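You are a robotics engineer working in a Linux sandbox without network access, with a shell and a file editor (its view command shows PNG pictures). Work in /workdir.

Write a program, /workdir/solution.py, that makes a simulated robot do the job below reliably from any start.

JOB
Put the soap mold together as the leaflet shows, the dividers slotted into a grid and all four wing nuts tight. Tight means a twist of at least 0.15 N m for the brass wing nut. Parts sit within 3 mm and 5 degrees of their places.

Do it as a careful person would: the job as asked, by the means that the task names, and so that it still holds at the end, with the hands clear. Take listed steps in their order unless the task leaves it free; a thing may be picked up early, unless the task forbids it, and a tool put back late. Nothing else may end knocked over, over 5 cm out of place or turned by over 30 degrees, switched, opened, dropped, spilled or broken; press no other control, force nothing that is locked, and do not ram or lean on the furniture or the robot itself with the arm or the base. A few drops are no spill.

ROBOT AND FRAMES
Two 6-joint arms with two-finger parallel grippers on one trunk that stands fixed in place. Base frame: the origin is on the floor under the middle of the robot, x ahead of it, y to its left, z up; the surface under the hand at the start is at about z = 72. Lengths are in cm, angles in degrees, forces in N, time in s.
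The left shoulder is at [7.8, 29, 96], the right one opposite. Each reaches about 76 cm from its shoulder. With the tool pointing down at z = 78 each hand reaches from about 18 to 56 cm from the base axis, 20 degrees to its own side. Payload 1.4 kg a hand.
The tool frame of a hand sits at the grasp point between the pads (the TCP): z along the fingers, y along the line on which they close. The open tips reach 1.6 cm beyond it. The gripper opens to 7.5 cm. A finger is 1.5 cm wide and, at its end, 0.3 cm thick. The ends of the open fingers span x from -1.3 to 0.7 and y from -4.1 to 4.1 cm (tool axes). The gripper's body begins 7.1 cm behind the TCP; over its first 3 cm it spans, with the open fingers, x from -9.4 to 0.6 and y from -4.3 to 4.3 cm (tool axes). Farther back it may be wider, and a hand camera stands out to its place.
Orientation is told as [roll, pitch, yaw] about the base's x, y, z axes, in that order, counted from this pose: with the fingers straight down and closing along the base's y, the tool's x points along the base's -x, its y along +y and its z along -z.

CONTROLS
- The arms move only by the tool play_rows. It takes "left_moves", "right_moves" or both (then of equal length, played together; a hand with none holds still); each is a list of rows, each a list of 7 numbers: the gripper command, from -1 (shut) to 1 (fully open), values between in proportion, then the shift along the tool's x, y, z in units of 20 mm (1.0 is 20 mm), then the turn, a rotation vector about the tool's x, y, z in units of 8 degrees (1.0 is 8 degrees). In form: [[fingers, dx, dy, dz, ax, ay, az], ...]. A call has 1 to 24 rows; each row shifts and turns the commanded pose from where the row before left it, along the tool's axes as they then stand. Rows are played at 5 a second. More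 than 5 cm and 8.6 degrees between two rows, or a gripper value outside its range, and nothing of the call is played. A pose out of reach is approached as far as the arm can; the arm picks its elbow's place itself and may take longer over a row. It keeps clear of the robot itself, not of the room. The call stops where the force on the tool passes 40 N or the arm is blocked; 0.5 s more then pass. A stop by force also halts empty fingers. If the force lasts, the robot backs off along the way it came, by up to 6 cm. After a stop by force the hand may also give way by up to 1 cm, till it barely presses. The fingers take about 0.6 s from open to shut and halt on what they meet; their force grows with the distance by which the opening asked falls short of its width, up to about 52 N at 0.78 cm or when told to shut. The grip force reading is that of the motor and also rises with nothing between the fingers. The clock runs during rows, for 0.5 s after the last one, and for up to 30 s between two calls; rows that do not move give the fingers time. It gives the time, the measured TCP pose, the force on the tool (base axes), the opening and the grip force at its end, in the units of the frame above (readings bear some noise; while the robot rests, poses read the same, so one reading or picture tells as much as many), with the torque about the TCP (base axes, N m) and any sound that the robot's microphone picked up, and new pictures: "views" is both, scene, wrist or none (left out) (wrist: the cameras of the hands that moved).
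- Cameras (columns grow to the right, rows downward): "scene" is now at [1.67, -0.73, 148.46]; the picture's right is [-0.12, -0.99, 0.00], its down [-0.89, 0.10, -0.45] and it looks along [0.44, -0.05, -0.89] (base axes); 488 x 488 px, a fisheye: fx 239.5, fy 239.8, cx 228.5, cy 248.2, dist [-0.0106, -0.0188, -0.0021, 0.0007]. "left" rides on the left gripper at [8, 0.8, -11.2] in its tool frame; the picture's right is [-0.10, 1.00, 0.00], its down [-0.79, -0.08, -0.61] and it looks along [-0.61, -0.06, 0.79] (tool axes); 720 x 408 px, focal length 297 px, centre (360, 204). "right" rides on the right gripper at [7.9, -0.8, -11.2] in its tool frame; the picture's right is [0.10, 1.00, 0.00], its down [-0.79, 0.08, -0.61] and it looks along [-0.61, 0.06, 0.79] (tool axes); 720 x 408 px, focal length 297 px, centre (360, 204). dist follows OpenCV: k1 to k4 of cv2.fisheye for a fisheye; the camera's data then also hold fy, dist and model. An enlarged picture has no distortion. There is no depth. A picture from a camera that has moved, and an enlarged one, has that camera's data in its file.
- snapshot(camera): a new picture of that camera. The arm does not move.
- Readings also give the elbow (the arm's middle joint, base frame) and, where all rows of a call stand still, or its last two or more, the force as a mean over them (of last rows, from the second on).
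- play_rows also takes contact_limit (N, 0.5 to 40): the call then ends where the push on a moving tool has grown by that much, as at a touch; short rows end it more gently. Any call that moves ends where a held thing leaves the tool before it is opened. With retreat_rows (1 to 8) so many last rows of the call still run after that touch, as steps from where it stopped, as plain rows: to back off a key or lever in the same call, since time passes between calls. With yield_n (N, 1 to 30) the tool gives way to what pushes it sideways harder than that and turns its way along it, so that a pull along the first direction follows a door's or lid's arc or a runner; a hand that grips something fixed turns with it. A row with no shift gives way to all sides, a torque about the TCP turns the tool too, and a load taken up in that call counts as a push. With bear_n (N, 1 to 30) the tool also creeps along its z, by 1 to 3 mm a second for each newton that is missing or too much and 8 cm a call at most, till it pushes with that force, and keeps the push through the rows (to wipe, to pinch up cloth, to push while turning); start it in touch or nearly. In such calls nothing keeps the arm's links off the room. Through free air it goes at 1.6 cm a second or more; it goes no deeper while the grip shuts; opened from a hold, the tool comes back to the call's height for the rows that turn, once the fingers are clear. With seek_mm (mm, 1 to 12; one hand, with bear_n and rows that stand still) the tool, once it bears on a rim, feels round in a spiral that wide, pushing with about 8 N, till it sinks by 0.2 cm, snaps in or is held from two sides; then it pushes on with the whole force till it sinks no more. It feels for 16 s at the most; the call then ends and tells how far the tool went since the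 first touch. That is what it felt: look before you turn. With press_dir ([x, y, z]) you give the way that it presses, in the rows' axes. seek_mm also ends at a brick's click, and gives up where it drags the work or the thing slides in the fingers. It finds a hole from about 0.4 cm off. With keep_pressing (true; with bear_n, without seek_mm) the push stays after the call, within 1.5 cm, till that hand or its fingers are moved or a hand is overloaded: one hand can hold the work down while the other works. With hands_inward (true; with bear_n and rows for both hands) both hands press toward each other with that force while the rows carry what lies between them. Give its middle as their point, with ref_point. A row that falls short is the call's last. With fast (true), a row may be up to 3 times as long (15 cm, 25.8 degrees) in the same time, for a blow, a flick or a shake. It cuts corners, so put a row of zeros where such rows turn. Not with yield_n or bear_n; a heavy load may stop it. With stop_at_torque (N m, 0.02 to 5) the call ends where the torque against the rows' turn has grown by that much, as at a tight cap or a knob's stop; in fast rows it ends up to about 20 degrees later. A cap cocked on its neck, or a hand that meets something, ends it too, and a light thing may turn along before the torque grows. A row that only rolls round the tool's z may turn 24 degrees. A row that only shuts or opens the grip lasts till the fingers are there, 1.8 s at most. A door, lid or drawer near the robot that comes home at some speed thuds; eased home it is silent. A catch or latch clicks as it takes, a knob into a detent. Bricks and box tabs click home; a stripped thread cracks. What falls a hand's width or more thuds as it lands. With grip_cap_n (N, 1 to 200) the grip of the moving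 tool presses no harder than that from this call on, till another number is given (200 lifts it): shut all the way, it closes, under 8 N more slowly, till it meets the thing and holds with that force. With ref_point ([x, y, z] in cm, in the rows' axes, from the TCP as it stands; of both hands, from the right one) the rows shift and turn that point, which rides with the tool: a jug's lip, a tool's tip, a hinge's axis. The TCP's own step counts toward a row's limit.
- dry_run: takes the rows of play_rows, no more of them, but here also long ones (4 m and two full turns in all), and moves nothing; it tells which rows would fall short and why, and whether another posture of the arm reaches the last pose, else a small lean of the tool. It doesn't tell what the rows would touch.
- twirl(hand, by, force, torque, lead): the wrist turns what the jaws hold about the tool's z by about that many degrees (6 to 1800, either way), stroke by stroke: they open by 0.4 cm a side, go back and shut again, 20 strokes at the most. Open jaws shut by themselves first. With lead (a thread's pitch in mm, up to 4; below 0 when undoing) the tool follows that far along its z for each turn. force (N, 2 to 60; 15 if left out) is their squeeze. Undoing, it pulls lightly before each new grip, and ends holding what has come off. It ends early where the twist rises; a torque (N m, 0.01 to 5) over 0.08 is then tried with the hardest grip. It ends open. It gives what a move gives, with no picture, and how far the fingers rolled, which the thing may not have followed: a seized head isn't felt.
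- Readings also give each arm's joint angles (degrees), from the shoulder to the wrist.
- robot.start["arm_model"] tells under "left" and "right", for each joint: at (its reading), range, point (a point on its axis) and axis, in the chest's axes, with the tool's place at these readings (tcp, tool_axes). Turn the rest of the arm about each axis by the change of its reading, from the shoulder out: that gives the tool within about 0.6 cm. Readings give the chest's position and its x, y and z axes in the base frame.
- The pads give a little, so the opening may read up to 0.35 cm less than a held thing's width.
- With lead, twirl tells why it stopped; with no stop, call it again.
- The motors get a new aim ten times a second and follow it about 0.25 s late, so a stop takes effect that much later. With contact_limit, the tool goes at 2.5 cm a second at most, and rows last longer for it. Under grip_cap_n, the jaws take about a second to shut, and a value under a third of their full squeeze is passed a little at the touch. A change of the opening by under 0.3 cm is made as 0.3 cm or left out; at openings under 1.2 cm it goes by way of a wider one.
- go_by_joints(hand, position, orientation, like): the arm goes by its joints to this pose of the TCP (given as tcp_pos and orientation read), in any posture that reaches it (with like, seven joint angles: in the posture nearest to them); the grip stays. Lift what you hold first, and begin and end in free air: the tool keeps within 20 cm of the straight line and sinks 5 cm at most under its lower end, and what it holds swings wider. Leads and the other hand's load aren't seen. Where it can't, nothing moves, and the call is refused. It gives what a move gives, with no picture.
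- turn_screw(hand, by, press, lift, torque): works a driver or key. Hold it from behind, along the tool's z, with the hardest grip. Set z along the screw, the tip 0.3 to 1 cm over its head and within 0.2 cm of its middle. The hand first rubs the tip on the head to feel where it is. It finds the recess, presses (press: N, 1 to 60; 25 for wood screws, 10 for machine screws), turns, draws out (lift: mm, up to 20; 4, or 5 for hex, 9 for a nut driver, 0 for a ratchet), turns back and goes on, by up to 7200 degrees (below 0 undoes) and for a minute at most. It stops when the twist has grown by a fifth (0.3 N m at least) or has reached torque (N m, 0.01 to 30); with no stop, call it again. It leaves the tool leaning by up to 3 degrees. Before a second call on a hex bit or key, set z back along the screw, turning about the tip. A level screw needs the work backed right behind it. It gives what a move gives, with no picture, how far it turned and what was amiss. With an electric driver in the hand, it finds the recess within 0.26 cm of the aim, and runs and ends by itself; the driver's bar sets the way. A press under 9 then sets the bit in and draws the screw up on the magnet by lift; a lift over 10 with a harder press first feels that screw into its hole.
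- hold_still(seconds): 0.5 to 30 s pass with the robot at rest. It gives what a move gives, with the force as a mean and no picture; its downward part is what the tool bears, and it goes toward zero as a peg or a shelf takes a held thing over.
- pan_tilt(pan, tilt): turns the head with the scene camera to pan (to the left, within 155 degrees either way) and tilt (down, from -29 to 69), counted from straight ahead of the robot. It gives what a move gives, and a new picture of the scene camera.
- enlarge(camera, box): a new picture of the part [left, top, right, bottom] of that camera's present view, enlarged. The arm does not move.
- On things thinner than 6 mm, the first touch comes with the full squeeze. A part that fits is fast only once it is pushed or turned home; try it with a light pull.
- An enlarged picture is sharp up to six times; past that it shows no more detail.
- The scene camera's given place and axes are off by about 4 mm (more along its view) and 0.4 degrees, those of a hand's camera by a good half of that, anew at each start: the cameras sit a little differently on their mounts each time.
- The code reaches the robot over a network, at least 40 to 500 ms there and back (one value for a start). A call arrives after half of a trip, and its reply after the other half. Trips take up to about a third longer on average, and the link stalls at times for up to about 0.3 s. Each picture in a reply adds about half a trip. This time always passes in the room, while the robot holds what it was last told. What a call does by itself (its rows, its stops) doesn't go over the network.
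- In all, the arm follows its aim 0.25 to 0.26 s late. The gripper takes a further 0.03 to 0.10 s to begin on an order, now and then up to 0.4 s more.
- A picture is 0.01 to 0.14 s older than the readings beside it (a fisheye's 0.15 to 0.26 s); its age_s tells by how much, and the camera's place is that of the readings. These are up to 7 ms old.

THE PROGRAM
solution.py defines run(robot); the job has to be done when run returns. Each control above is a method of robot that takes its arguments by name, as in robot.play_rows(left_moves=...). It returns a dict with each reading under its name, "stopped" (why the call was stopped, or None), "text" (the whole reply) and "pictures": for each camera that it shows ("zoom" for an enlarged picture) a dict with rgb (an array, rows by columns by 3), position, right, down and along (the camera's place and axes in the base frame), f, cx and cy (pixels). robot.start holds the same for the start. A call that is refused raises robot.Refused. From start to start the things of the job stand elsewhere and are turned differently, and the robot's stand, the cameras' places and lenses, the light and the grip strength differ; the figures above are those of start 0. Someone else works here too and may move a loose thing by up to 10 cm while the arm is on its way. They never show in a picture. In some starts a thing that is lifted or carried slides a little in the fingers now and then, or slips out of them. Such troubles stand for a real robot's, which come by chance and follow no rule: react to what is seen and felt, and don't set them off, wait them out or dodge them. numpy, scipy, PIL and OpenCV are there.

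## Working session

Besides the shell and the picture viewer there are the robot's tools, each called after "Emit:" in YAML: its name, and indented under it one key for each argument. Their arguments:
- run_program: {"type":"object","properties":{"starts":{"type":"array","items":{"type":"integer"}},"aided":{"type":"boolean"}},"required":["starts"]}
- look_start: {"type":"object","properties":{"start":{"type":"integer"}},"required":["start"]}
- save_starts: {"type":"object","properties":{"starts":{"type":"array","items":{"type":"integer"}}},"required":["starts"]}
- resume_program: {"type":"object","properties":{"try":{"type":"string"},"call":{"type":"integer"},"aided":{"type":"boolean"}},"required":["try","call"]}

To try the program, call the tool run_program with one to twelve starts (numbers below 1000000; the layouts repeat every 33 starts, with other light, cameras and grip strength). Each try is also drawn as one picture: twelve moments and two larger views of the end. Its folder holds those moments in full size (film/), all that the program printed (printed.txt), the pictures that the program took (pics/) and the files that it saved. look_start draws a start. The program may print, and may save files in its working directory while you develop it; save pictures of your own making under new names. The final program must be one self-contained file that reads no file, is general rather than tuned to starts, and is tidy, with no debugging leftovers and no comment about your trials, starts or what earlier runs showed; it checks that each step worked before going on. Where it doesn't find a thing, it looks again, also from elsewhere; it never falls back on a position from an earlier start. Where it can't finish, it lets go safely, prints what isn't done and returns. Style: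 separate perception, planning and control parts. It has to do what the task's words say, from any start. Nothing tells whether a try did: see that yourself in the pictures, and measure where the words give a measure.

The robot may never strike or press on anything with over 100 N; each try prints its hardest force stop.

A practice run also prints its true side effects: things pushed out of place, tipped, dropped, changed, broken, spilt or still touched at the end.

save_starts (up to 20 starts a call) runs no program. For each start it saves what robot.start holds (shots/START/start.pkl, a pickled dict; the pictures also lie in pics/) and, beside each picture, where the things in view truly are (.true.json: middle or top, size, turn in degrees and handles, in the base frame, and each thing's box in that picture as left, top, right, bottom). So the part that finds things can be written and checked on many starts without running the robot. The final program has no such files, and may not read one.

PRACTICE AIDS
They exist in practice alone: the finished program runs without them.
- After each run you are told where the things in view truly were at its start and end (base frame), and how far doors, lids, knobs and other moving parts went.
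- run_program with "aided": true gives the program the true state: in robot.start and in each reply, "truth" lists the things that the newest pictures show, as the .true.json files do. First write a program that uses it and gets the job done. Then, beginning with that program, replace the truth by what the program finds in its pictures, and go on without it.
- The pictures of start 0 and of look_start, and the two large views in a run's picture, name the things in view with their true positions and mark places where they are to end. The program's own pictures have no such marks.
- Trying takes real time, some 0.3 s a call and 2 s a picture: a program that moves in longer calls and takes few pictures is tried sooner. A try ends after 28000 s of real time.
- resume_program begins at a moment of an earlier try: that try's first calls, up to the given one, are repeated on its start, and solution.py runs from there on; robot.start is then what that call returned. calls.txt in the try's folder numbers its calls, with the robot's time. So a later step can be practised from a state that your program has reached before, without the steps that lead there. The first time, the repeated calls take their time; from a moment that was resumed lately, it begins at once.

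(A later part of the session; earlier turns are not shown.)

```bash
cd /workdir; cat dev/src/h_skills.py | sed -n 340,650p
```

```text
        quality = self.look(giver, wide=body.position).quality(body)   # BARE
        slide = twist_between(hold, giver.hold)
        report("hand over", giver.hand, round(quality, 2), tw(hold, giver.hold), grasp[:3, 3], grasp[:3, 2], short(true_of(body)))
        if length(slide[:3]) > 1.0 or length(slide[3:]) > 8 * DEG:
            return
        width = float(grip_width(body.kind, grasp))
        taker.opening = min(width + Meetings.PLAY, FULL_OPENING)
        self.travel(taker, body.pose @ grasp @ frame(-Z * Meetings.BACK), alone=False)
        self._check(giver, True)
        try:
            self.line(taker, body.pose @ grasp, pace=0.8)
            self.rig.set_opening([taker], 0)
            report("  taken", taker.width, giver.width, tw(body.pose @ grasp, taker.tool))
            self._check(giver, True)
            if abs(taker.width - width) > 0.4:
                raise Trouble(f"the {taker.hand} hand did not close well on the {body.kind}")
        except Trouble:
            self.withdraw(taker, width)
            raise
        giver.load = None
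        taker.take_hold(body, clamped(inverse(taker.tool) @ body.pose, body.kind))
        self.withdraw(giver, giver.width)
        self.park(giver)
        self._check(taker, True)
        quality = self.look(taker, wide=body.position).quality(body)   # BARE
        report("  has it", round(quality, 2), tw(grasp, inverse(taker.hold)), short(true_of(body)))
        if body.kind.endswith("wall") and face_grooves(self.views, body, self.bench.things, 0.15):
            taker.take_hold(body, inverse(taker.tool) @ body.pose)

    # ---- drawing the base ----

    def draw_base(self, goal):
        """Draws the base to a goal with both hands on its near studs."""
        rig, base = self.rig, self.bench.base
        grasps = {arm: stud_grasp(arm, self.bench.terrain(base), base, goal)[1] for arm in rig.arms}
        for arm in rig.arms:
            self.park(arm)
        for arm, grasp in grasps.items():
            arm.opening = 2.6
            self.travel(arm, shifted(base.pose @ grasp, Z * 5), alone=False)
            if self.look(arm, base, (0.3, 1)).quality(base) < LEAST_QUALITY:
                raise Astray(base, "is not where it was")
        for arm, grasp in grasps.items():
            self.line(arm, shifted(base.pose @ grasp, Z * 4.5), base.pose @ grasp, pace=1.2)
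        rig.set_opening(rig.arms, 0, grip_cap_n=200)
        report("studs", [arm.width for arm in rig.arms])
        if min(arm.width for arm in rig.arms) > 0.2:
            holds = {arm: inverse(base.pose) @ arm.tool for arm in rig.arms}
            aim = base.pose
            for _ in range(3):
                start, aim = aim, twisted(aim, twist_between(base.pose, goal), aim[:3, 3])
                count = int(length(aim[:3, 3] - start[:3, 3]) / 1.0) + 2
                poses = np.array([blend(start, aim, share) for share in np.linspace(0, 1, count)[1:]])
                paths = {arm: arm.joints_for(poses @ holds[arm]) for arm in rig.arms}
                good = min(np.cumprod((joint_margin(path) > 0) & (body_margin(np.nan_to_num(path), arm.side) > 0)).sum()
                           for arm, path in paths.items())
                if good == 0 or not rig.follow({arm: list(path[:good]) for arm, path in paths.items()}, free=False):
                    break
                studs = [apply(arm.tool @ inverse(holds[arm]), (-STUD_X, arm.side * STUD_Y, STUD_TOP - 3)) for arm in rig.arms]
                yaw = np.arctan2(*(studs[0] - studs[1])[1::-1]) - np.pi / 2
                base.pose = flat(*np.mean(studs, 0)[:2], TABLE_Z, yaw) @ frame(X * STUD_X)
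                if good < len(poses) or length(base.position - goal[:3, 3]) < 0.6:
                    break
            rig.follow({arm: [arm.joints] for arm in rig.arms}, free=False)
        rig.set_opening(rig.arms, 2.6)
        for arm in rig.arms:
            self.line(arm, shifted(arm.tool, Z * 5.5))
        planned = base.pose   # DEV
        match = self.look(rig.arms[0], base, (0.4, 1), wide=base.position)   # BARE
        report("base", round(match.quality(base), 2), tw(planned, base.pose), tw(goal, base.pose))

    # ---- fitting ----

    def over(self, seat, height, offset=(0, 0)):
        """The pose at a height over a seat that is given in the base's axes."""
        return shifted(self.bench.base.pose @ seat, np.r_[offset, height])

    def height_over(self, body, seat):
        """How high the higher end of a part is over its seat."""
        return float((feet(body) - feet(body, self.over(seat, 0)))[:, 2].max())

    def align(self, arm, seat, height):
        """Brings the load near a place over its seat and finds out just where it is."""
        body, base = arm.load, self.bench.base
        for _ in range(4):
            match = self.look(arm, base, (0.2, 0.5), wide=0.6 * body.position + 0.4 * base.position,
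                              close=body.position if body.kind == "nut" else None)
            miss = feet(body) - feet(body, self.over(seat, height))
            report("  align", round(match.quality(body), 2), round(match.quality(base), 2), miss.ravel(), tw(inverse(arm.hold), self.grasp)[[0, 2, 4]], truth_miss(self, arm), arm.joints[2] / DEG // 1)
            if match.quality(base, *self.bench.fitted) < LEAST_QUALITY:
                raise Astray(base, "is not where it was")
            if match.quality(body) < 0.6 * LEAST_QUALITY:
                raise Trouble(f"the {body.kind} does not sit in the fingers as it should")
            if body.kind.endswith("wall") and face_grooves(self.views, body, self.bench.things, 0.4):
                arm.take_hold(body, inverse(arm.tool) @ body.pose)
                raise Trouble(f"the {body.kind} faces the wrong way")
            if np.abs(miss).max() < 0.8:
                return
            self.line(arm, self.over(seat, height) @ inverse(arm.hold), pace=0.8)

    def tap(self, arm, seat, level, search):
        """Lifts the load just clear of a level at which it meets the mold and lowers it; tells if it has gone in."""
        body, aim = arm.load, search.aim()
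        enough, lever = 0.22 if body.kind == "nut" else 0.55, body.shape.high[0] - 1.0
        tool = self.over(seat, level + aim[2], aim[:2]) @ flat(0, 0, 0, aim[3] / lever) @ inverse(arm.hold)
        way = [shifted(arm.tool, Z * max(tool[2, 3] + HOVER - arm.tool[2, 3], 0))]
        self._check(arm, self.rig.land(arm, way + [shifted(tool, Z * HOVER * share) for share in (1, 1, 0.5, 0)], 2.0))
        ends = feet(body) - feet(body, self.over(seat, level))
        landing = np.r_[ends.mean(0), (ends[1] - ends[0]) @ body.pose[:3, 1] / 2]
        for newtons, least in ((2.5, 0.12), (3.0, 0.3), (3.0, 0.45), (0, np.inf)):
            sunk = level + search.height - self.height_over(body, seat)
            if not least < sunk < enough:
                break
            self._check(arm, self.rig.press(arm, newtons))
        report("  tap", sunk > enough, aim + search.drift, search.drift, landing, round(sunk, 2), truth_miss(self, arm))
        search.last = aim, landing
        if sunk < enough:
            search.missed()
        return sunk >= enough

    def enter(self, arm, seat):
        """Taps about over a seat till the load goes in; gives how much higher than believed the seat is felt to be.

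        A green divider goes in twice: with its own slots, and then into those of the white ones.
        """
        kind = arm.load.kind
        levels = [HANDLING[kind].level] + [DIVIDER_HEIGHT / 2] * (kind == "green divider")
        self.grasp = inverse(arm.hold)   # DEV
        self.travel(arm, self.over(seat, levels[0] + 1.1) @ inverse(arm.hold))
        self.align(arm, seat, levels[0] + 0.8)
        search = SeatSearch(unit(arm.tool[:3, 3] - self.views[0].eye), kind != "nut")
        for number in range(1, TAPS):
            if not self.tap(arm, seat, levels[0], search):
                if number % TAPS_PER_LOOK == 0:
                    self.lower(arm, seat, levels[0] + search.height + 0.8)
                    self.align(arm, seat, levels[0] + search.height + 0.8)
            elif len(levels) > 1:
                levels.pop(0)
                self.lower(arm, seat, levels[0] + search.height + HOVER + 0.2)
            elif kind != "nut" or self.catch_thread(arm, seat):
                return search.height
            else:
                search.missed()
        self.lower(arm, seat, HANDLING[kind].level + 1.3)
        raise Trouble(f"the {kind} does not go into its seat")

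    def lower(self, arm, seat, height, wiggle=0.0):
        """Lowers the load to a height over its seat; with a wiggle, it also leads it round in circles there."""
        goal, angles = self.over(seat, height), np.linspace(0, 4 * np.pi, 17)
        sizes = wiggle * np.sin(angles / 4) ** 0.5 if wiggle else []
        poses = [goal] + [goal @ flat(size * np.cos(angle), size * np.sin(angle), 0, 0.1 * size * np.sin(1.5 * angle))
                          for size, angle in zip(sizes, angles)]
        tools = np.array(poses) @ inverse(arm.hold)
        path = self.rig.line_path(arm, tools[:1], 0.6) + list(arm.joints_for(tools)[1:])
        self._check(arm, self.rig.follow({arm: path}, free=False))

    def push_home(self, arm, seat):
        """Lowers a load that has gone in onto its seat; where it sticks, it is eased and tried again."""
        body, top = arm.load, HANDLING[arm.load.kind].level
        for wiggle, enough in ((0, 0.35), (0, 0.35), (0.4, 0.9), (0.7, 0.9), (0.7, 0.9), (1.0, 0.9)):
            self.lower(arm, seat, max(self.height_over(body, seat) - 2.0, -0.4) if wiggle else -0.4, wiggle)
            height = self.height_over(body, seat)
            report("  home", wiggle, (feet(body) - feet(body, self.over(seat, 0))).ravel(), self.rig.reply[arm.hand + "_ft_force"], truth_miss(self, arm))
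            if height < enough:
                return True
            if not wiggle:
                self.lower(arm, seat, min(height + 0.5, top - 0.5))
        return False

    def sight_in_mold(self, arm, body):
        """A copy of a fitted part as new pictures show it: at its believed height, unless another fits clearly better."""
        bench, small = self.bench, body.kind == "nut"
        others = [other for other in bench.things if other is not body]
        for again in (False, True):
            if again:
                self.travel(arm, shifted(arm.tool, Z * 4 + Y * 5 * arm.side))
            match = self.look(arm, bench.base, (0.2, 0.5), wide=None if small and not again else bench.base.position,
                              close=body.position if small else None)
            if match.quality(bench.base, *bench.fitted) < LEAST_QUALITY:
                raise Astray(bench.base, "is not where it was")
            rated = []
            for rise, doubt in ((0, 0.0), (0.3, 0.12)):
                seen = Body(body.kind, body.pose)
                spread = spread_of((0.03, 0.03, 0.03 + rise), (0, 0, 8) if small else (0, 0.1 + 4 * rise, 0), body.pose[:3, :3])
                quality = fit(self.views, [seen], [Freedom([seen], seen.position, spread)], others, 2, 3.0).quality()
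                rated.append((quality - doubt, seen))
            quality, seen = max(rated, key=lambda pair: pair[0])
            report("  seen", [(round(q, 2), round(b.position[2] - body.position[2], 2)) for q, b in rated], round(tw(body.pose, seen.pose)[5]))
            if quality > 0.6 * LEAST_QUALITY:
                return seen
        bench.fitted.remove(body)
        raise Astray(body, "has not stayed in the mold")

    def fit_in(self, arm, goal):
        """Lowers the load into its seat, lets go of it and checks that it sits there."""
        body, seat = arm.load, inverse(self.bench.base.pose) @ goal
        felt = shifted(seat, Z * self.enter(arm, seat))
        for _ in range(3):
            if not self.push_home(arm, felt):
                self.lower(arm, felt, HANDLING[body.kind].level + 1.3)
                raise Trouble(f"the {body.kind} sticks on the way to its seat")
            grasp = inverse(arm.hold)
            self.let_go(arm, arm.width + 1.2)
            body.pose = self.over(seat, 0)
            self.bench.fitted.append(body)
            self.back_off(arm)
            seen = self.sight_in_mold(arm, body)
            if self.height_over(seen, seat) < 0.3:
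                return
            self.travel(arm, shifted(seen.pose @ grasp, Z * 3))
            self.line(arm, seen.pose @ grasp, pace=0.8)
            self.grip(arm, body, seen.pose)
            self.bench.fitted.remove(body)
            felt = seat
        raise Trouble(f"the {body.kind} does not stay down in its seat")

    def grip(self, arm, body, pose):
        """Shuts the fingers on a part in the mold."""
        self.rig.set_opening([arm], 0)
        if not abs(arm.width - HANDLING[body.kind].thickness) < 0.28:
            self.let_go(arm, HANDLING[body.kind].thickness + 1.2)
            raise Trouble(f"the fingers did not close well on the {body.kind} in the mold")
        arm.take_hold(body, clamped(inverse(arm.tool) @ pose, body.kind))

    # ---- screwing ----

    def wind(self, arm, axis, angle, newtons=0.0, step=7.5 * DEG, **options):
        """Turns the hand about an upright axis, bearing down a little; tells whether the twist has stopped it."""
        shares = np.linspace(0, 1, int(abs(angle) / step) + 2)[1:]
        path = arm.joints_for(np.array([twisted(arm.tool, np.r_[0, 0, 0, Z * angle * share], axis) for share in shares]))
        if joint_margin(path).min() < -1 * DEG:
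            raise Trouble(f"the {arm.hand} arm cannot turn round the stud")
        commands = [command + Chain(joints, arm.side).bend(-Z * newtons)
                    for command, joints in zip(arm.commands_along(path), path)]
        done = self.rig.send({arm: commands}, **options)
        resisted = "torque grew" in (self.rig.stop or "")
        self._check(arm, done or resisted)
        return resisted

    def catch_thread(self, arm, seat):
        """Gives a nut on a stud's tip half a turn, and tries with a light pull whether its thread has taken."""
        nut, axis = arm.load, self.over(seat, 0)[:3, 3]
        start = yaw_of(arm.tool)
        cocked = self.wind(arm, axis, -190 * DEG, newtons=2.0, stop_at_torque=0.2)
        low = nut.position[2]
        if not cocked:
            self._check(arm, self.rig.press(arm, -max(4.0, 0.9 / Chain(arm.joints, arm.side).give(Z))))
        report("  catch", cocked, round(low - axis[2], 2), round(nut.position[2] - low, 2), truth_miss(self, arm))
        if not cocked and nut.position[2] - low < 0.3:
            self.rig.follow({arm: [arm.joints]}, free=False)
            return True
        self.wind(arm, axis, (start - yaw_of(arm.tool)) % (2 * np.pi), newtons=-1.0)
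        self.lower(arm, seat, HANDLING["nut"].level + 0.8)
        return False

    def regrip(self, arm, nut, look):
        """Takes a nut on its stud by the hub, with the wrist wound back; gives the turn that a stroke can make."""
        axis = nut.position
        start = yaw_of(stroke_start(arm, axis))
        short = (start - yaw_of(nut.pose) + 10 * DEG) % np.pi - 10 * DEG
        tool = flat(*axis, start - short) @ HUB_GRASP
        arm.opening = WING_ROOM
        if length(arm.tool[:3, 3] - tool[:3, 3]) < 1.5:
            self.wind(arm, axis, (yaw_of(tool) - yaw_of(arm.tool) + 30 * DEG) % (2 * np.pi) - 30 * DEG)
        else:
            self.travel(arm, shifted(tool, Z * 2.5))
        grasp = inverse(nut.pose) @ tool
        if look:
            nut.pose = self.sight_in_mold(arm, nut).pose
            nut.pose[2, 3] = max(nut.position[2], TABLE_Z + NUT_SEAT)
        miss = twist_between(arm.tool, nut.pose @ grasp)
        if length(miss[:3]) > 1.0 or length(miss[3:]) > 5 * DEG:
            self.line(arm, nut.pose @ grasp, pace=0.8)
        self.rig.settle(arm, nut.pose @ grasp, FINGER_TIP, [0.12, 0.2, 0.1] + [2 * DEG] * 3, 3)
        self.grip(arm, nut, nut.pose)
        return short - np.pi

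    def release_nut(self, arm, height):
        """Lets go of a nut that is on a stud, at about a height over its seat."""
        nut = arm.load
        self.let_go(arm, WING_ROOM)
        seat = min((self.over(seat[0], max(height, 0))[:3, 3] for seat in seats_of("nut")),
                   key=lambda place: length(place - nut.position))
        nut.pose = flat(*seat, yaw_of(nut.pose))
        if nut not in self.bench.fitted:
            self.bench.fitted.append(nut)

    def start_nut(self, arm, goal):
        """Brings the held nut onto a stud's thread."""
        self.enter(arm, inverse(self.bench.base.pose) @ goal)
        self.release_nut(arm, HANDLING["nut"].level - LEAD_IN - THREAD / 2)

    def tighten(self, arm, nut):
        """Turns a nut down by half turns till it resists, and tries once more, slowly, that it does."""
        for stroke in range(24):
            angle = self.regrip(arm, nut, look=stroke % 4 == 0)
            axis, yaw = nut.position.copy(), yaw_of(arm.tool)
            resisted = self.wind(arm, axis, angle, stop_at_torque=TIGHT)
            first = yaw_of(arm.tool)   # DEV
            tight = resisted and self.wind(arm, axis, -16 * DEG, step=1.5 * DEG, stop_at_torque=TIGHT)
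            turned = (yaw - yaw_of(arm.tool) + 0.2) % (2 * np.pi) - 0.2
            if resisted: report("  stroke", stroke, round(turned / DEG), round(wrap(first - yaw_of(arm.tool)) / DEG), tight, true_of(nut) and true_of(nut)["foot_top_z"])   # DEV
            self.release_nut(arm, axis[2] - TABLE_Z - NUT_SEAT - THREAD * turned / (2 * np.pi))
            if tight:
                self.back_off(arm, 2.5)
                if self.sight_in_mold(arm, nut).position[2] > TABLE_Z + NUT_SEAT + 0.3:
                    raise Trouble("a nut binds before it is down on its bar")
                return
        raise Trouble("a nut does not come tight")
```

```bash
cd /workdir; cat dev/src/i_job.py; cat dev/src/d_arm.py
```

```text
# ======================================================================================
# The job
# ======================================================================================

ORDER = ("long wall", "short wall", "white divider", "green divider", "bar", "nut")     # as the leaflet shows


class Job:
    """Puts the mold together step by step; a step that goes wrong is looked into and tried again."""

    def __init__(self, robot):
        self.rig = Rig(robot)
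        self.arms = self.rig.arms
        self.bench = self.hands = None
        self.pick = None                  # the last pick that was begun
        self.false_leads = []             # things as they were believed to be, but were not found by the hand
        self.missed = []                  # parts as they were last known, before they went missing
        self.mishaps = Trouble, robot.Refused, ValueError

    def run(self):
        self.get_bearings()
        self.bring_base_near()
        for kind in ORDER:
            self.persist(lambda: self.fit_next(kind), 12 + 14 * len(seats_of(kind)))
        self.bench.tight = self.bench.tight[-1:]
        self.persist(self.tighten_next, 10)
        for arm in self.arms:
            self.hands.park(arm)

    def persist(self, step, tries):
        """Repeats a step till it tells that it has nothing left to do, and recovers from what goes wrong."""
        trouble, in_a_row = None, 0
        for _ in range(tries):
            try:
                if trouble:
                    self.recover(trouble)
                    trouble = None
                if not step():
                    return
                in_a_row = 0
            except self.mishaps as mishap:
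                report("TROUBLE", mishap, [(f.name, f.lineno) for f in __import__("traceback").extract_tb(mishap.__traceback__)][-4:] if not isinstance(mishap, Trouble) else "")
                print(f"Setback at {self.rig.reply['time']:.0f} s: {mishap}.")
                trouble = trouble if isinstance(trouble, Astray) and not isinstance(mishap, Astray) else mishap
                in_a_row += 1
                if in_a_row > 11:
                    break
        raise Trouble(str(trouble or "a step makes no headway"))

    # ---- finding things ----

    def get_bearings(self):
        """Finds the kit, learns the arms' errors from it, and checks each find with the hand cameras."""
        rig = self.rig
        rig.follow({arm: spaced(arm.side, [arm.joints, posture(PARKED, arm.side)], 3.5) for arm in self.arms})
        things = []
        for pan in (0, 12, -12):
            rig.aim_head(pan)
            views = rig.overview()
            things = survey(views)
            if sum(lacking(things).values()) < 4 and "base" not in lacking(things):
                break
        hand_views = calibrate(rig, things, views)
        rated = qualities(hand_views, things)
        report("survey", dict(lacking(things)), [(b.kind[:7], round(q, 2)) for b, q in rated.items() if q < 0.4])
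        things = [body for group in rigid_groups(things) for body in group
                  if min(rated.get(member, 1) for member in group) > LEAST_QUALITY]
        if rig.pan:
            rig.aim_head(0)
        for outlook in [[view] for view in hand_views] + [views]:
            if lacking(things):
                found = survey(outlook, things)
                if found: report("found", [(b.kind, b.position) for b in found])   # DEV
                things += self.borne_out(found, things, hand_views + views)
        if "base" in lacking(things):
            raise Trouble("the mold's base is not to be seen")
        self.bench = Bench(things)
        self.hands = Hands(rig, self.bench)
        if lacking(things).keys() - {"leaflet"}:
            self.search()
        save_state(rig, self.bench, "calibrated")

    @staticmethod
    def borne_out(found, known, views):
        """Those of some new finds that views from several places bear out, fitted to them."""
        kept = []
        for group in rigid_groups(found):
            targets = [body for body in group if body.kind not in ROUGH_KINDS] or group
            if fit(views, targets, resting_freedoms(group, 0.3, 2), known + found, gap=5.0).quality() > 0.3:
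                kept += group
        return kept

    def outlooks(self):
        """Views of the table from one place after another: from the head, then from the hands."""
        for arm in self.arms:
            self.hands.park(arm)
        yield self.rig.overview()
        for place, arm in itertools.product([PARKED] + LOOKOUTS, self.arms):
            self.hands.travel(arm, arm.model.tool(posture(place, arm.side)))
            self.hands.look(arm)
            yield self.hands.views

    def bias(self, body):
        """A find is likelier near where a thing went missing, and less so where the hand has found nothing."""
        away = min([length(body.position - other.position) for other in self.missed if other.kind == body.kind], default=0)
        doubts = sum(lead.kind == body.kind and length(lead.position - body.position) < 1.5 for lead in self.false_leads)
        return -0.003 * np.clip(away - 12, 0, 25) - 0.03 * doubts

    def take_stock(self, views, suspect):
        """Checks all things against new views; gives the parts that are gone, and the groups that have moved."""
        bench, missed, moved = self.bench, [], []
        rated = qualities(views, bench.things)
        for group in bench.groups():
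            doubted = [body for body in group if body.kind in HANDLING and body not in bench.fitted
                       and (body is suspect or rated.get(body, 1) < 0.2) and all(arm.load is not body for arm in self.arms)]
            worth = np.mean([rated[body] for body in group if body in rated] or [1])
            if group[0].kind in HANDLING or worth >= (0.35 if suspect in group else 0.2):
                missed += doubted
            elif not find_moved(views, group, bench.things):
                missed += doubted
                moved += [group] * (group[0] is bench.base)
        report("lost", [(b.kind, round(rated.get(b, -1), 2)) for b in missed], [g[0].kind for g in moved])
        bench.things[:] = [body for body in bench.things if body not in missed]
        return missed, moved

    def find_fallen(self, table, kind, near):
        """Looks from three sides at the likeliest places for a part, however it lies; gives it in a list if found."""
        known, terrain, visited = self.bench.things, self.bench.terrain(), []
        evidence = [Evidence(view, kind, known, table) for view in table.views]
        places = [pose[:3, 3] for pose in likely_poses(evidence, kind, terrain, near)]
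        for place in places[:1] + [np.r_[near[:2], TABLE_Z + 3]] + places[1:]:
            if len(visited) < 3 and all(length(place - other) > 7 for other in visited):
                visited.append(place)
                views = self.hands.look_round(place)
                quality, body = identify_fallen(views, kind, known, table, terrain, place)
                report("  fallen", place, round(quality, 2), body and (body.position, body.pose[2, :3], short(true_of(body))))
                if quality > 0.35:
                    if kind.endswith("wall"):
                        face_grooves(views, body, known, 0.15)
                    return [body]
        return []

    def search(self, suspect=None):
        """Checks all things against new pictures, and looks for those that are not where they were."""
        bench = self.bench

        def add(finds):
            for body in finds:
                body.setbacks = [setback for old in self.missed if overlap(old, body) > 0 for setback in old.setbacks]
                bench.things.append(body)
                report("found", number, body.kind, body.position, body.pose[2, 2].round(1))

        for number, views in enumerate(self.outlooks()):
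            table = TableMap(views)
            if number == 0:
                missed, moved = self.take_stock(views, suspect)
                self.missed += missed
                for body in self.missed[::-1]:
                    if body.kind != "nut" and body.kind in lacking(bench.things):
                        add(self.find_fallen(table, body.kind, body.position))
            else:
                moved = [group for group in moved if not find_moved(views, group, bench.things)]
            for kind, count in lacking(bench.things).items():
                if kind.endswith("rack"):
                    add(find_rack(table, kind, bench.things))
                elif kind in HANDLING and kind in KIT:
                    add(find_parts(table, kind, bench.things, count, self.bias))
            self.missed = [body for body in self.missed if body.kind in lacking(bench.things)]
            if not moved and not lacking(bench.things).keys() - {"leaflet"}:
                return
        if moved:
            raise Trouble("the mold is not to be found")

    def recover(self, trouble):
        """Gets the hands clear after a step has gone wrong, and looks anew where things may have moved."""
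        if self.pick:
            self.pick.body.setbacks.append((self.pick.arm, self.pick.grasp))
        for arm in self.arms:
            self.get_clear(arm)
            if arm.load and not arm.load.kind.endswith("divider") and len(arm.load.setbacks) % 2 == 0 \
                    and (arm.load.kind == "nut" or from_top(inverse(arm.hold))):
                self.put_aside(arm)
        if isinstance(trouble, Astray):
            self.false_leads.append(Body(trouble.body.kind, trouble.body.pose))
            self.search(trouble.body)

    def put_aside(self, arm):
        """Sets a hand's load down where it is best taken again."""
        route = self.route(arm.load, self.bench.base.pose, None, [grown(footprint(self.bench.base), 3)])
        self.hands.set_down(arm, route.aside(arm).pose)

    def get_clear(self, arm):
        """Raises a hand from what it is at; a nut that is on its stud is left there."""
        if arm.load in self.bench.fitted:
            self.hands.release_nut(arm, 0.3)
        elif not arm.load and arm.opening < arm.width + 0.1 < 3.0:
            self.hands.let_go(arm, arm.width + 1.2)
        if arm.tool[2, 3] < 86:
            self.hands.back_off(arm)

    # ---- moving parts ----

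    def route(self, body, base_pose, later=None, keep_free=()):
        """The route to any free seat; nuts go to the far studs first, which only one arm reaches."""
        seats = self.bench.free_seats(body.kind, base_pose)
        if body.kind == "nut":
            seats = [seat for seat in seats if seat[0][0, 3] > base_pose[0, 3]] or seats
        return Route(self.arms, body, sum(seats, []), self.bench.terrain(body), later, keep_free)

    def move(self, routes):
        """Takes the part with the cheapest route one move further: into the mold, or to a better place or grasp."""
        hands, pick = self.hands, None
        arm = next((arm for arm in self.arms if arm.load), None)
        if arm:
            route = next(route for route in routes if route.body is arm.load)
        else:
            (cost, pick), route = min(((route.pick(), route) for route in routes), key=lambda option: option[0][0])
            report("plan", route.kind, round(cost, 2), route.body.position)
            cost += 2.0 * len(route.body.setbacks)
            if cost > 9:
                rival, drag = min((route.drag() for route in routes), key=lambda option: option[0])
                report("  or drag", round(rival, 2))
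                if rival < cost:
                    self.pick = None
                    return hands.drag(drag)
            if pick is None:
                raise Trouble(f"no way to take the {route.kind}")
            arm, self.pick = pick.arm, pick
            if not hands.take(pick):
                return
        move = route.move(arm)
        if move.purpose != "fit" and not (pick and pick.skewed and route.kind == "nut"):
            match = hands.look(arm, close=arm.load.position if route.kind == "nut" else None)   # BARE
            report("  held", round(match.quality(arm.load), 2), pick and tw(pick.grasp, inverse(arm.hold)), short(true_of(arm.load)))
            move = route.move(arm)
        if move.purpose == "pass":
            hands.hand_over(arm, move.pose, move.grasp)
        elif move.purpose == "rest":
            hands.set_down(arm, move.pose)
            report("  true", short(true_of(route.body)))
        elif route.kind == "nut":
            hands.start_nut(arm, move.pose)
        else:
            hands.fit_in(arm, move.pose)
        if move.purpose == "fit": report("FITTED", route.kind, short(true_of(route.body))); save_state(self.rig, self.bench, route.kind.replace(" ", "_"))   # DEV
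        self.pick = None

    def bring_base_near(self):
        """Clears a way for the base and draws it to where the hands reach all of it."""
        bench = self.bench
        goal = base_goal(self.arms, bench.things, bench.base)

        def step():
            blocking = [arm.load for arm in self.arms if arm.load] or in_the_way(bench.things, bench.base, goal)
            if blocking:
                future = Body("base", goal)
                later = Terrain([future] + [b for b in bench.things if b is not bench.base and b not in blocking])
                keep_free = [grown(corridor(bench.base, goal), 2), grown(footprint(future), 4.5)]
                self.move([self.route(body, goal, later, keep_free) for body in blocking])
                return True
            if length(bench.base.position - goal[:3, 3]) < 3 and base_place_cost(self.arms, bench.base.pose) \
                    < base_place_cost(self.arms, goal) + 2:
                return False
            self.hands.draw_base(goal)
            return True

        self.persist(step, 50)
        save_state(self.rig, bench, "drawn")

    def fit_next(self, kind):
        """Makes one move toward having all parts of a kind in place; tells False once they are."""
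        bench = self.bench
        if not any(arm.load for arm in self.arms) and self.tighten_next():
            return True
        if not bench.free_seats(kind):
            return False
        if not bench.loose(kind):
            self.search()
        if not bench.loose(kind):
            raise Trouble(f"a {kind} is not to be found")
        keep_free = [grown(footprint(bench.base), 3)]
        self.move([self.route(body, bench.base.pose, None, keep_free) for body in bench.loose(kind)])
        return True

    def tighten_next(self):
        """Tightens a nut that is on its stud and not known to be tight; tells False if there is none."""
        for nut in self.bench.fitted:
            if nut.kind == "nut" and nut not in self.bench.tight:
                arm = min(self.arms, key=lambda arm: stroke_cost(arm, nut.position)
                          + 0.5 * (length(arm.tool[:3, 3] - nut.position) > 4))
                self.hands.tighten(arm, nut)
                self.bench.tight.append(nut)
                report("TIGHT", short(true_of(nut))); save_state(self.rig, self.bench, "tight")   # DEV
                return True
        return False

    # ---- ending early ----

    def give_up(self, trouble):
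        """Puts down what is held, takes the hands away and tells what is not done."""
        for arm in self.arms if self.hands else ():
            try:
                self.get_clear(arm)
                if arm.load:
                    self.put_aside(arm)
                self.hands.park(arm)
            except self.mishaps as further:
                print("While letting go:", further)
        left = [f"{len(self.bench.free_seats(kind))} x {kind}" for kind in ORDER
                if self.bench.free_seats(kind)] if self.bench else ["all parts"]
        slack = 4 - len(self.bench.tight) if self.bench else 4
        print(f"Not done, because {trouble}. Still to fit: {', '.join(left) or 'nothing'}; nuts not tight: {slack}.")


def run(robot):
    job = Job(robot)
    try:
        job.run()
        print("The mold is together and all four wing nuts are tight.")
    except job.mishaps as trouble:
        job.give_up(trouble)
# ======================================================================================
# The arm's kinematics
# ======================================================================================

HANDS = {"left": 1, "right": -1}
SHOULDER = np.array([6.0, 30.0, 96.0])
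SHOULDER_LINK, UPPER_ARM, FOREARM = X * 2.0, Z * 26.4, np.array([24.5, 0, 6.0])
WRIST_LINK, HAND_LINK = Z * -7.4, np.array([-4.4, 0, -16.63])
LINKS = (SHOULDER_LINK, UPPER_ARM, FOREARM, WRIST_LINK, 0 * Z, HAND_LINK)
JOINT_AXES = (Z, Y, Y, Y, X, Z)
JOINT_LOW = np.array([-140, -88, -88, -178, -88, -118]) * DEG
JOINT_HIGH = np.array([140, 118, 85, -2, 88, 118]) * DEG
STIFFNESS = np.array([8000, 8000, 8000, 2500, 1000, 1000])      # of the joints, in N cm per radian
TRUNK = (17.2, 45.0, 87.0)                                      # the hands must stay beyond one of these
WRIST_BAR = (14.5, 45.0, 86.0)                                  # a box that the wrists must keep away from
HAND_OUTLINE = np.array([(x, y * side, z) for side in both(1) for x, y, z in [
    (0, 4.1, 1.6), (0.2, 6.0, -3.5), (-9.9, 5.4, -4.7), (-8.8, 4.8, -10.3), (9.1, 1.3, -11.0), (9.6, 1.5, -13.0)]])


def joints_from_reading(degrees, side):
    """Joint angles as used here: the same senses for both arms, all zero with the tool down."""
    a = np.array(degrees, float)
    return np.array([-side * a[0], a[1], a[3] - 90, a[4] - 90, side * (a[5] - 90), side * a[6]]) * DEG


class Chain:
    """An arm at some joint angles: each joint's place and axis, and the tool's pose."""

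    def __init__(self, joints, side):
        place, rotation = SHOULDER * (1, side, 1), np.eye(3)
        self.places, self.axes = np.zeros((6, 3)), np.zeros((6, 3))
        for i, (angle, axis, link) in enumerate(zip(joints, JOINT_AXES, LINKS)):
            self.places[i], self.axes[i] = place, rotation @ axis
            rotation = rotation @ turn(axis * angle)
            place = place + rotation @ link
        self.tool = frame(place, rotation @ TOOL_DOWN)

    def give(self, direction):
        """How far the tool gives way along a direction, in cm for each newton."""
        return float(((direction @ self.rates()[:3]) ** 2 / STIFFNESS).sum())

    def bend(self, force):
        """By how much the joints are to be led beyond where they stand, for the tool to push with a force."""
        return force @ self.rates()[:3] / STIFFNESS

    def rates(self, point=None):
        """The twist at a point (the TCP if none is given) for each joint's turn, as columns."""
        point = self.tool[:3, 3] if point is None else point
        return np.hstack([np.cross(self.axes, point - self.places), self.axes]).T


def solve_joints(tools, side):
    """The elbow-up joint angles for one tool pose or many; NaN where the arm is too short."""
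    rotation = tools[..., :3, :3] @ TOOL_DOWN
    wrist = tools[..., :3, 3] - rotation @ HAND_LINK - SHOULDER * (1, side, 1)
    heading = np.arctan2(wrist[..., 1], wrist[..., 0])
    c, s = np.cos(heading)[..., None], np.sin(heading)[..., None]
    ahead = c * rotation[..., 0, :] + s * rotation[..., 1, :]
    aside = c * rotation[..., 1, :] - s * rotation[..., 0, :]
    pitch = np.arctan2(ahead[..., 2], rotation[..., 2, 2])
    out = np.hypot(wrist[..., 0], wrist[..., 1]) - WRIST_LINK[2] * np.sin(pitch) - SHOULDER_LINK[0]
    up = wrist[..., 2] - WRIST_LINK[2] * np.cos(pitch)
    upper, fore, span = UPPER_ARM[2], length(FOREARM), np.hypot(out, up)
    with np.errstate(invalid="ignore"):
        shoulder = np.arctan2(out, up) - np.arccos((upper ** 2 + span ** 2 - fore ** 2) / (2 * upper * span))
        elbow = np.arccos((span ** 2 - upper ** 2 - fore ** 2) / (2 * upper * fore)) \
            - np.arctan2(FOREARM[0], FOREARM[2])
    return np.stack([heading, shoulder, elbow, pitch - shoulder - elbow,
                     -np.arcsin(np.clip(aside[..., 2], -1, 1)), np.arctan2(aside[..., 0], aside[..., 1])], -1)


def read_tools(joints, side):
    """The tool's poses as the robot reads them, for many sets of joint angles."""
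    poses = np.tile(frame(SHOULDER * (1, side, 1)), (len(joints), 1, 1))
    for angles, axis, link in zip(joints.T, JOINT_AXES, LINKS):
        poses[:, :3, :3] = poses[:, :3, :3] @ Rotation.from_rotvec(np.outer(angles, axis)).as_matrix()
        poses[:, :3, 3] += poses[:, :3, :3] @ link
    return poses @ frame(rotation=TOOL_DOWN)


def wrist_axes(joints):
    """For many sets of joint angles, the wrist link's axes: along its roll motor, across, and up."""
    return Rotation.from_euler("yz", np.column_stack([joints[:, 1:4].sum(1), joints[:, 0]])).as_matrix()


def body_margin(joints, side):
    """How far the hand stays from where the robot keeps it off its trunk and off its own shoulder."""
    tools = read_tools(joints, side)
    x, y, z = np.moveaxis(carried(tools, HAND_OUTLINE), 2, 0)
    trunk = np.max([x - TRUNK[0], np.abs(y) - TRUNK[1], z - TRUNK[2]], 0)
    shoulder = np.hypot(x - SHOULDER[0], y - side * SHOULDER[1]) - 7.5
    roll = carried(tools, np.array([HAND_LINK * (1, 0, 1)]))[:, 0]
    up = wrist_axes(joints)[:, :, 2]
    wrist = [np.linalg.norm(np.clip(np.abs(place) - WRIST_BAR, 0, None), axis=1) - radius
             for place, radius in ((roll, 6.0), (roll - WRIST_LINK[2] * up, 7.0))]
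    return np.min([trunk.min(1), shoulder.min(1), *wrist], 0)


def joint_margin(joints):
    """How far the joints are from their nearest limit; negative if out of reach."""
    margins = np.minimum(joints - JOINT_LOW, JOINT_HIGH - joints)
    margins[..., 2] = np.minimum(margins[..., 2], joints[..., 2] + 62 * DEG)
    return np.nan_to_num(margins, nan=-1.0).min(-1)


def read_joints(reply, hand):
    """The joint angles that agree best with all of a reply's rounded readings."""
    side = HANDS[hand]
    coarse = joints_from_reading(reply[hand + "_joint angles"], side)
    chain = Chain(coarse, side)
    tool = frame(reply[hand + "_tcp_pos"], tool_rotation(reply[hand + "_orientation"]))
    weights = np.r_[[1 / 0.012] * 3, [1 / (0.1 * DEG)] * 3]
    rates = np.vstack([chain.rates() * weights[:, None], np.eye(6) / (0.1 * DEG),
                       chain.rates(chain.places[2])[:3] * (np.arange(6) < 2) / 0.012])
    misses = np.r_[twist_between(chain.tool, tool) * weights, np.zeros(6),
                   (reply[hand + "_elbow"] - chain.places[2]) / 0.012]
    return coarse + np.linalg.lstsq(rates, misses, rcond=None)[0]


class ArmModel:
    """Where the tool truly is at given joint angles.

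    The errors are the joints' offsets, a twist of the shoulder and a twist of the hand.
    """

    SPREAD = np.r_[np.array([1, 1.2, 1.5, 3, 3, 4]) * DEG, [1.5] * 3, [0.8 * DEG] * 3, [0.4] * 3, [0.4 * DEG] * 3]
    NOISE = np.r_[[0.08] * 3, [0.2 * DEG] * 3]

    def __init__(self, side, errors=np.zeros(18)):
        self.side, self.offsets = side, errors[:6]
        self.shoulder = twisted(np.eye(4), errors[6:12], SHOULDER * (1, side, 1))
        self.hand = twisted(np.eye(4), errors[12:], np.zeros(3))

    def tool(self, joints):
        return self.shoulder @ Chain(joints + self.offsets, self.side).tool @ self.hand

    def joints_for(self, tools):
        return solve_joints(inverse(self.shoulder) @ tools @ inverse(self.hand), self.side) - self.offsets

    @classmethod
    def learnt(cls, side, sightings):
        """The model that fits pairs of joint angles and true tool poses."""
        def misses(sigmas):
            model = cls(side, sigmas * cls.SPREAD)
            raw = np.concatenate([twist_between(model.tool(q), tool) / cls.NOISE for q, tool in sightings])
            return np.r_[3 * np.sign(raw) * np.sqrt(2 * np.hypot(1, raw / 3) - 2), sigmas]
        return cls(side, least_squares(misses, np.zeros(18), diff_step=1e-4).x * cls.SPREAD)
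```

```bash
cd /workdir; grep -n "^def \|^class " dev/src/e_plan.py dev/src/c_vision*.py; sed -n '/^def way_through_air/,/^def [a-z_]*(/p' dev/src/e_plan.py; sed -n '/^def stroke_start/,/^class /p' dev/src/e_plan.py | head -80
```

```text
dev/src/e_plan.py:26:def seats_of(kind):
dev/src/e_plan.py:45:def hand_points():
dev/src/e_plan.py:63:def box_points(shape, spacing):
dev/src/e_plan.py:70:def moved(poses, shift):
dev/src/e_plan.py:76:class Terrain:
dev/src/e_plan.py:134:def shortage(have, plenty):
dev/src/e_plan.py:139:def reach_cost(arm, tools, rises=(0,), leeway=0.0):
dev/src/e_plan.py:149:def stretch_cost(arm, tools):
dev/src/e_plan.py:155:def pose_cost(arm, terrain, tools, opening, rises, leeway=0.0):
dev/src/e_plan.py:165:def signed(values):
dev/src/e_plan.py:169:def panel_grasps(kind, reach, tilts):
dev/src/e_plan.py:178:def top_grasps(kind):
dev/src/e_plan.py:185:def all_round_grasps(kind):
dev/src/e_plan.py:193:def pad_point(axes, up, rise):
dev/src/e_plan.py:201:def nut_grasps():
dev/src/e_plan.py:214:def pinches(grasps):
dev/src/e_plan.py:219:def from_top(grasps):
dev/src/e_plan.py:223:def grip_width(kind, grasps):
dev/src/e_plan.py:232:def grasp_cost(kind, grasps, fitting):
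dev/src/e_plan.py:246:def resting_tools(kind, rests, grasps):
dev/src/e_plan.py:258:def jaws_round(body, tool):
dev/src/e_plan.py:273:class Pick:
dev/src/e_plan.py:318:def skews_for(body):
dev/src/e_plan.py:334:class Meetings:
dev/src/e_plan.py:384:class Drags:
dev/src/e_plan.py:484:class Route:
dev/src/e_plan.py:665:def on_table(points):
dev/src/e_plan.py:670:def within(outline, points):
dev/src/e_plan.py:676:def grown(outline, margin):
dev/src/e_plan.py:683:class SeatSearch:
dev/src/e_plan.py:730:def turning_cost(arm, nuts, grasps, leeway=0.0):
dev/src/e_plan.py:736:def stroke_start(arm, position):
dev/src/e_plan.py:743:def stroke_cost(arm, position):
dev/src/e_plan.py:749:def base_place_cost(arms, pose):
dev/src/e_plan.py:762:def corridor(base, goal):
dev/src/e_plan.py:767:def in_the_way(things, base, goal):
dev/src/e_plan.py:776:def stud_grasp(arm, terrain, base, goal):
dev/src/e_plan.py:787:def base_goal(arms, things, base):
dev/src/e_plan.py:812:def viewpoint(arms, terrain, point, eyes):
dev/src/e_plan.py:830:def joint_line(start, end, step=2.0 * DEG):
dev/src/e_plan.py:834:def way_through_air(arm, terrain, goal):
dev/src/c_vision.py:28:def colour_miss(looks, expected):
dev/src/c_vision.py:35:def told_pose(picture):
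dev/src/c_vision.py:40:class View:
dev/src/c_vision.py:129:def tint_of(views, things):
dev/src/c_vision.py:143:def set_poses(movers, poses):
dev/src/c_vision.py:148:class Freedom:
dev/src/c_vision.py:163:def spread_of(shift, degrees, axes=np.eye(3)):
dev/src/c_vision.py:171:def sliding(bodies, shift, degrees):
dev/src/c_vision.py:177:class Edges:
dev/src/c_vision.py:261:class Match:
dev/src/c_vision.py:291:def search_freedoms(scores, rates, state, reach, random):
dev/src/c_vision.py:313:def fit(views, targets, freedoms, scenery=(), searches=1, gap=6.0):
dev/src/c_vision2.py:5:def ramp(values, start, end):
dev/src/c_vision2.py:9:def likeness(looks, material):
dev/src/c_vision2.py:26:def rest_pose(kind, rotation):
dev/src/c_vision2.py:32:def footprint(body):
dev/src/c_vision2.py:37:def overlap(a, b):
dev/src/c_vision2.py:42:class TableMap:
dev/src/c_vision2.py:142:def best_fit(views, groups, scenery, shift, degrees, gap=4.0):
dev/src/c_vision2.py:149:def standing_candidates(table, kind, known):
dev/src/c_vision2.py:158:def find_base(table, known):
dev/src/c_vision2.py:165:def find_leaflet(table, known):
dev/src/c_vision2.py:172:def find_rack(table, kind, known):
dev/src/c_vision2.py:188:def lies(body):
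dev/src/c_vision2.py:193:def level_pose(body):
dev/src/c_vision2.py:200:def is_level(pose):
dev/src/c_vision2.py:205:def tumbling(body):
dev/src/c_vision2.py:210:def resting_freedoms(group, shift, degrees):
dev/src/c_vision2.py:221:def identify_nut(views, spot, scenery, shift):
dev/src/c_vision2.py:232:def brass_near(views, point, scenery):
dev/src/c_vision2.py:246:def nut_candidates(table, known):
dev/src/c_vision2.py:252:def find_parts(table, kind, known, count, bias=lambda body: 0):
dev/src/c_vision2.py:266:def find_moved(views, group, scenery):
dev/src/c_vision2.py:281:def find_lengthwise(views, group, body, scenery):
dev/src/c_vision2.py:296:def groove_evidence(views, wall, scenery):
dev/src/c_vision2.py:311:def face_grooves(views, wall, scenery, least=0.25):
dev/src/c_vision2.py:324:def rigid_groups(things):
dev/src/c_vision2.py:336:def lacking(things):
dev/src/c_vision2.py:343:def survey(views, known=()):
dev/src/c_vision2.py:358:def qualities(views, things):
dev/src/c_vision3.py:5:class Evidence:
dev/src/c_vision3.py:40:def surface_patches(shape):
dev/src/c_vision3.py:52:def dropped_poses(kind, terrain, guesses):
dev/src/c_vision3.py:65:def likely_poses(evidence, kind, terrain, near):
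dev/src/c_vision3.py:105:def apart(kind, pose, other):
dev/src/c_vision3.py:111:def identify_fallen(views, kind, known, table, terrain, near):
dev/src/c_vision3.py:130:def rack_slots(kind, known):
def way_through_air(arm, terrain, goal):
    """Legs of joint angles that lead an arm, with its load, up, across and down to other joint angles."""
    load = apply(arm.hold, box_points(arm.load.shape, 1.2)) if arm.load else np.zeros((0, 3))
    opening = max(arm.width, arm.opening)

    def room(path):
        tools = np.array([arm.model.tool(joints) for joints in path])
        points = carried(tools, load)
        under = np.minimum(terrain.clearance(points), points[..., 2] - TABLE_Z).min(1, initial=3) - 0.2
        return np.min([terrain.room(arm, tools, opening), under, tools[:, 2, 3] - TABLE_Z - 1.6,
                       3 * body_margin(np.array(path), arm.side)], 0)

    def raised(joints, height, back):
        """The way from some joint angles up to a height, drawing in toward the shoulder as far as is needed."""
        tool = arm.model.tool(joints)
        inward = unit((SHOULDER * (1, arm.side, 1) - tool[:3, 3]) * (1, 1, 0))
        up = max(height - tool[2, 3], 0)
        for pull in back + np.array([0, 2, 4, 7, 11]):
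            path = arm.model.joints_for(np.array([shifted(tool, (Z * up + inward * pull) * share)
                                                  for share in np.linspace(0, 1, int(up + abs(pull)) + 2)]))
            if joint_margin(path).min() > min(joint_margin(joints), 2 * DEG) - 1 * DEG:
                return path
        return np.array([joints, joints])

    options = []
    for height, back in ((0, 0), (81, 0), (85, 0), (88, 0), (91, 0), (95, 0), (100, 0), (88, 6), (94, 8), (102, 10),
                         (86, -5), (91, -5), (91, -10), (97, -10)):
        up, down = raised(arm.joints, height, back), raised(goal, height, back)[::-1]
        legs = up, joint_line(up[-1], down[0]), down
        first, across, last = (room(leg) for leg in legs)
        spare = min(first.min() - min(first[0], 0.3), last.min() - min(last[-1], 0.3), across.min() - 1.0)
        if spare > -0.15:
            return legs
        options.append((spare, legs))
    spare, legs = max(options, key=lambda option: option[0])
    if spare < -1.0:
        raise Trouble(f"the {arm.hand} arm finds no free way")
    return legs


def stroke_start(arm, position):
    """The pose of a nut at which the hand on its hub has its wrist wound back."""
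    poses = moved(SPINS, position)
    wrists = np.nan_to_num(arm.model.joints_for(poses @ HUB_GRASP)[:, 5])
    return poses[np.abs(wrists - WOUND_BACK).argmin()]


def stroke_cost(arm, position):
    return float(turning_cost(arm, stroke_start(arm, position), HUB_GRASP))


# ---- drawing the base within reach ----

def base_place_cost(arms, pose):
    """How awkward it is to reach all seats with the base at a pose."""
    cost = sum(min(stroke_cost(arm, apply(pose, seat[0][:3, 3])) for arm in arms) for seat in seats_of("nut"))
    for kind in HANDLING.keys() - {"nut"}:
        steady = GRASPS[kind][grasp_cost(kind, GRASPS[kind], True) < 0.3]
        for seat in seats_of(kind):
            tools = (pose @ np.array(seat))[:, None] @ steady
            costs = [np.min(reach_cost(arm, tools, (0, HANDLING[kind].level + 1))
                            + grasp_cost(kind, steady, True)) for arm in arms]
            cost += min(costs) + 0.3 * min(max(costs), 1)
    return cost


def corridor(base, goal):
    """The ground that the base sweeps on its way to a goal."""
    return cv2.convexHull(np.vstack([footprint(base), footprint(Body("base", goal))]))[:, 0]


def in_the_way(things, base, goal):
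    """The things that the base would push on its way, or that would lie too near it to be taken."""
    def blocks(body):
        near = {"nut": 3.5, "bar": 2.0}.get(body.kind, 0.7)
        zones = grown(corridor(base, goal), 0.6), grown(footprint(Body("base", goal)), near)
        return any(cv2.intersectConvexConvex(zone, footprint(body))[0] > 0.05 for zone in zones)
    return [body for body in things if body is not base and blocks(body)]


def stud_grasp(arm, terrain, base, goal):
    """The cost of drawing the base to a goal by the near stud on an arm's side, and the grasp in the base's axes."""
    options = []
    for tilt, yaw in itertools.product(np.arange(0, 46, 7.5) * DEG, np.array([0, -15, 15, -30]) * DEG * arm.side):
        axes = turn(Z * yaw) @ turn(Y * -tilt) @ TOOL_DOWN
        grasp = frame(np.array([-STUD_X, arm.side * STUD_Y, STUD_TOP - 3.0]) - axes @ GRIP_POINT, axes)
        tools = np.array([blend(base.pose, goal, share) @ grasp for share in np.linspace(0, 1, 6)])
        options.append((pose_cost(arm, terrain, tools, 2.6, (0, 3)).max() + 0.5 * (tilt + abs(yaw)), grasp))
    return min(options, key=lambda option: option[0])


def base_goal(arms, things, base):
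    """Where to draw the base, so that all seats can be reached and little has to be put aside first."""
    terrain = Terrain([body for body in things if body is not base])
    options = []
    for x, y in itertools.product(np.arange(32, 43, 2.0), base.position[1] + np.arange(-9, 10, 1.5)):
        goal = flat(x, y, TABLE_Z)
        kinds = [body.kind for body in in_the_way(things, base, goal)]
        burden = sum({"nut": 0.1, "bar": 1.0, "short wall": 1.0, "long wall": 1.2}.get(kind, 20) for kind in kinds)
        options.append((burden + 0.03 * length(goal[:3, 3] - base.position), x, y))
    best, least = None, np.inf
    for burden, x, y in sorted(options):
        goal = flat(x, y, TABLE_Z)
        if burden < least:
            burden += base_place_cost(arms, goal)
        if burden < least:
            burden += 0.5 * sum(stud_grasp(arm, terrain, base, goal)[0] for arm in arms)
        if burden < least:
            best, least = goal, burden
    if best is None:
        raise Trouble("there is no way to draw the base within reach")
    return best


# ---- ways through the air ----

def viewpoint(arms, terrain, point, eyes):
    """An arm and a tool pose from which its camera shows a point well, and from another side than some eyes."""
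    ways = np.array([frame(rotation=turn(Z * yaw * DEG) @ turn(Y * tilt * DEG) @ TOOL_DOWN)
                     for yaw in range(0, 360, 30) for tilt in (-35, -15, 5, 25, 45)])
```

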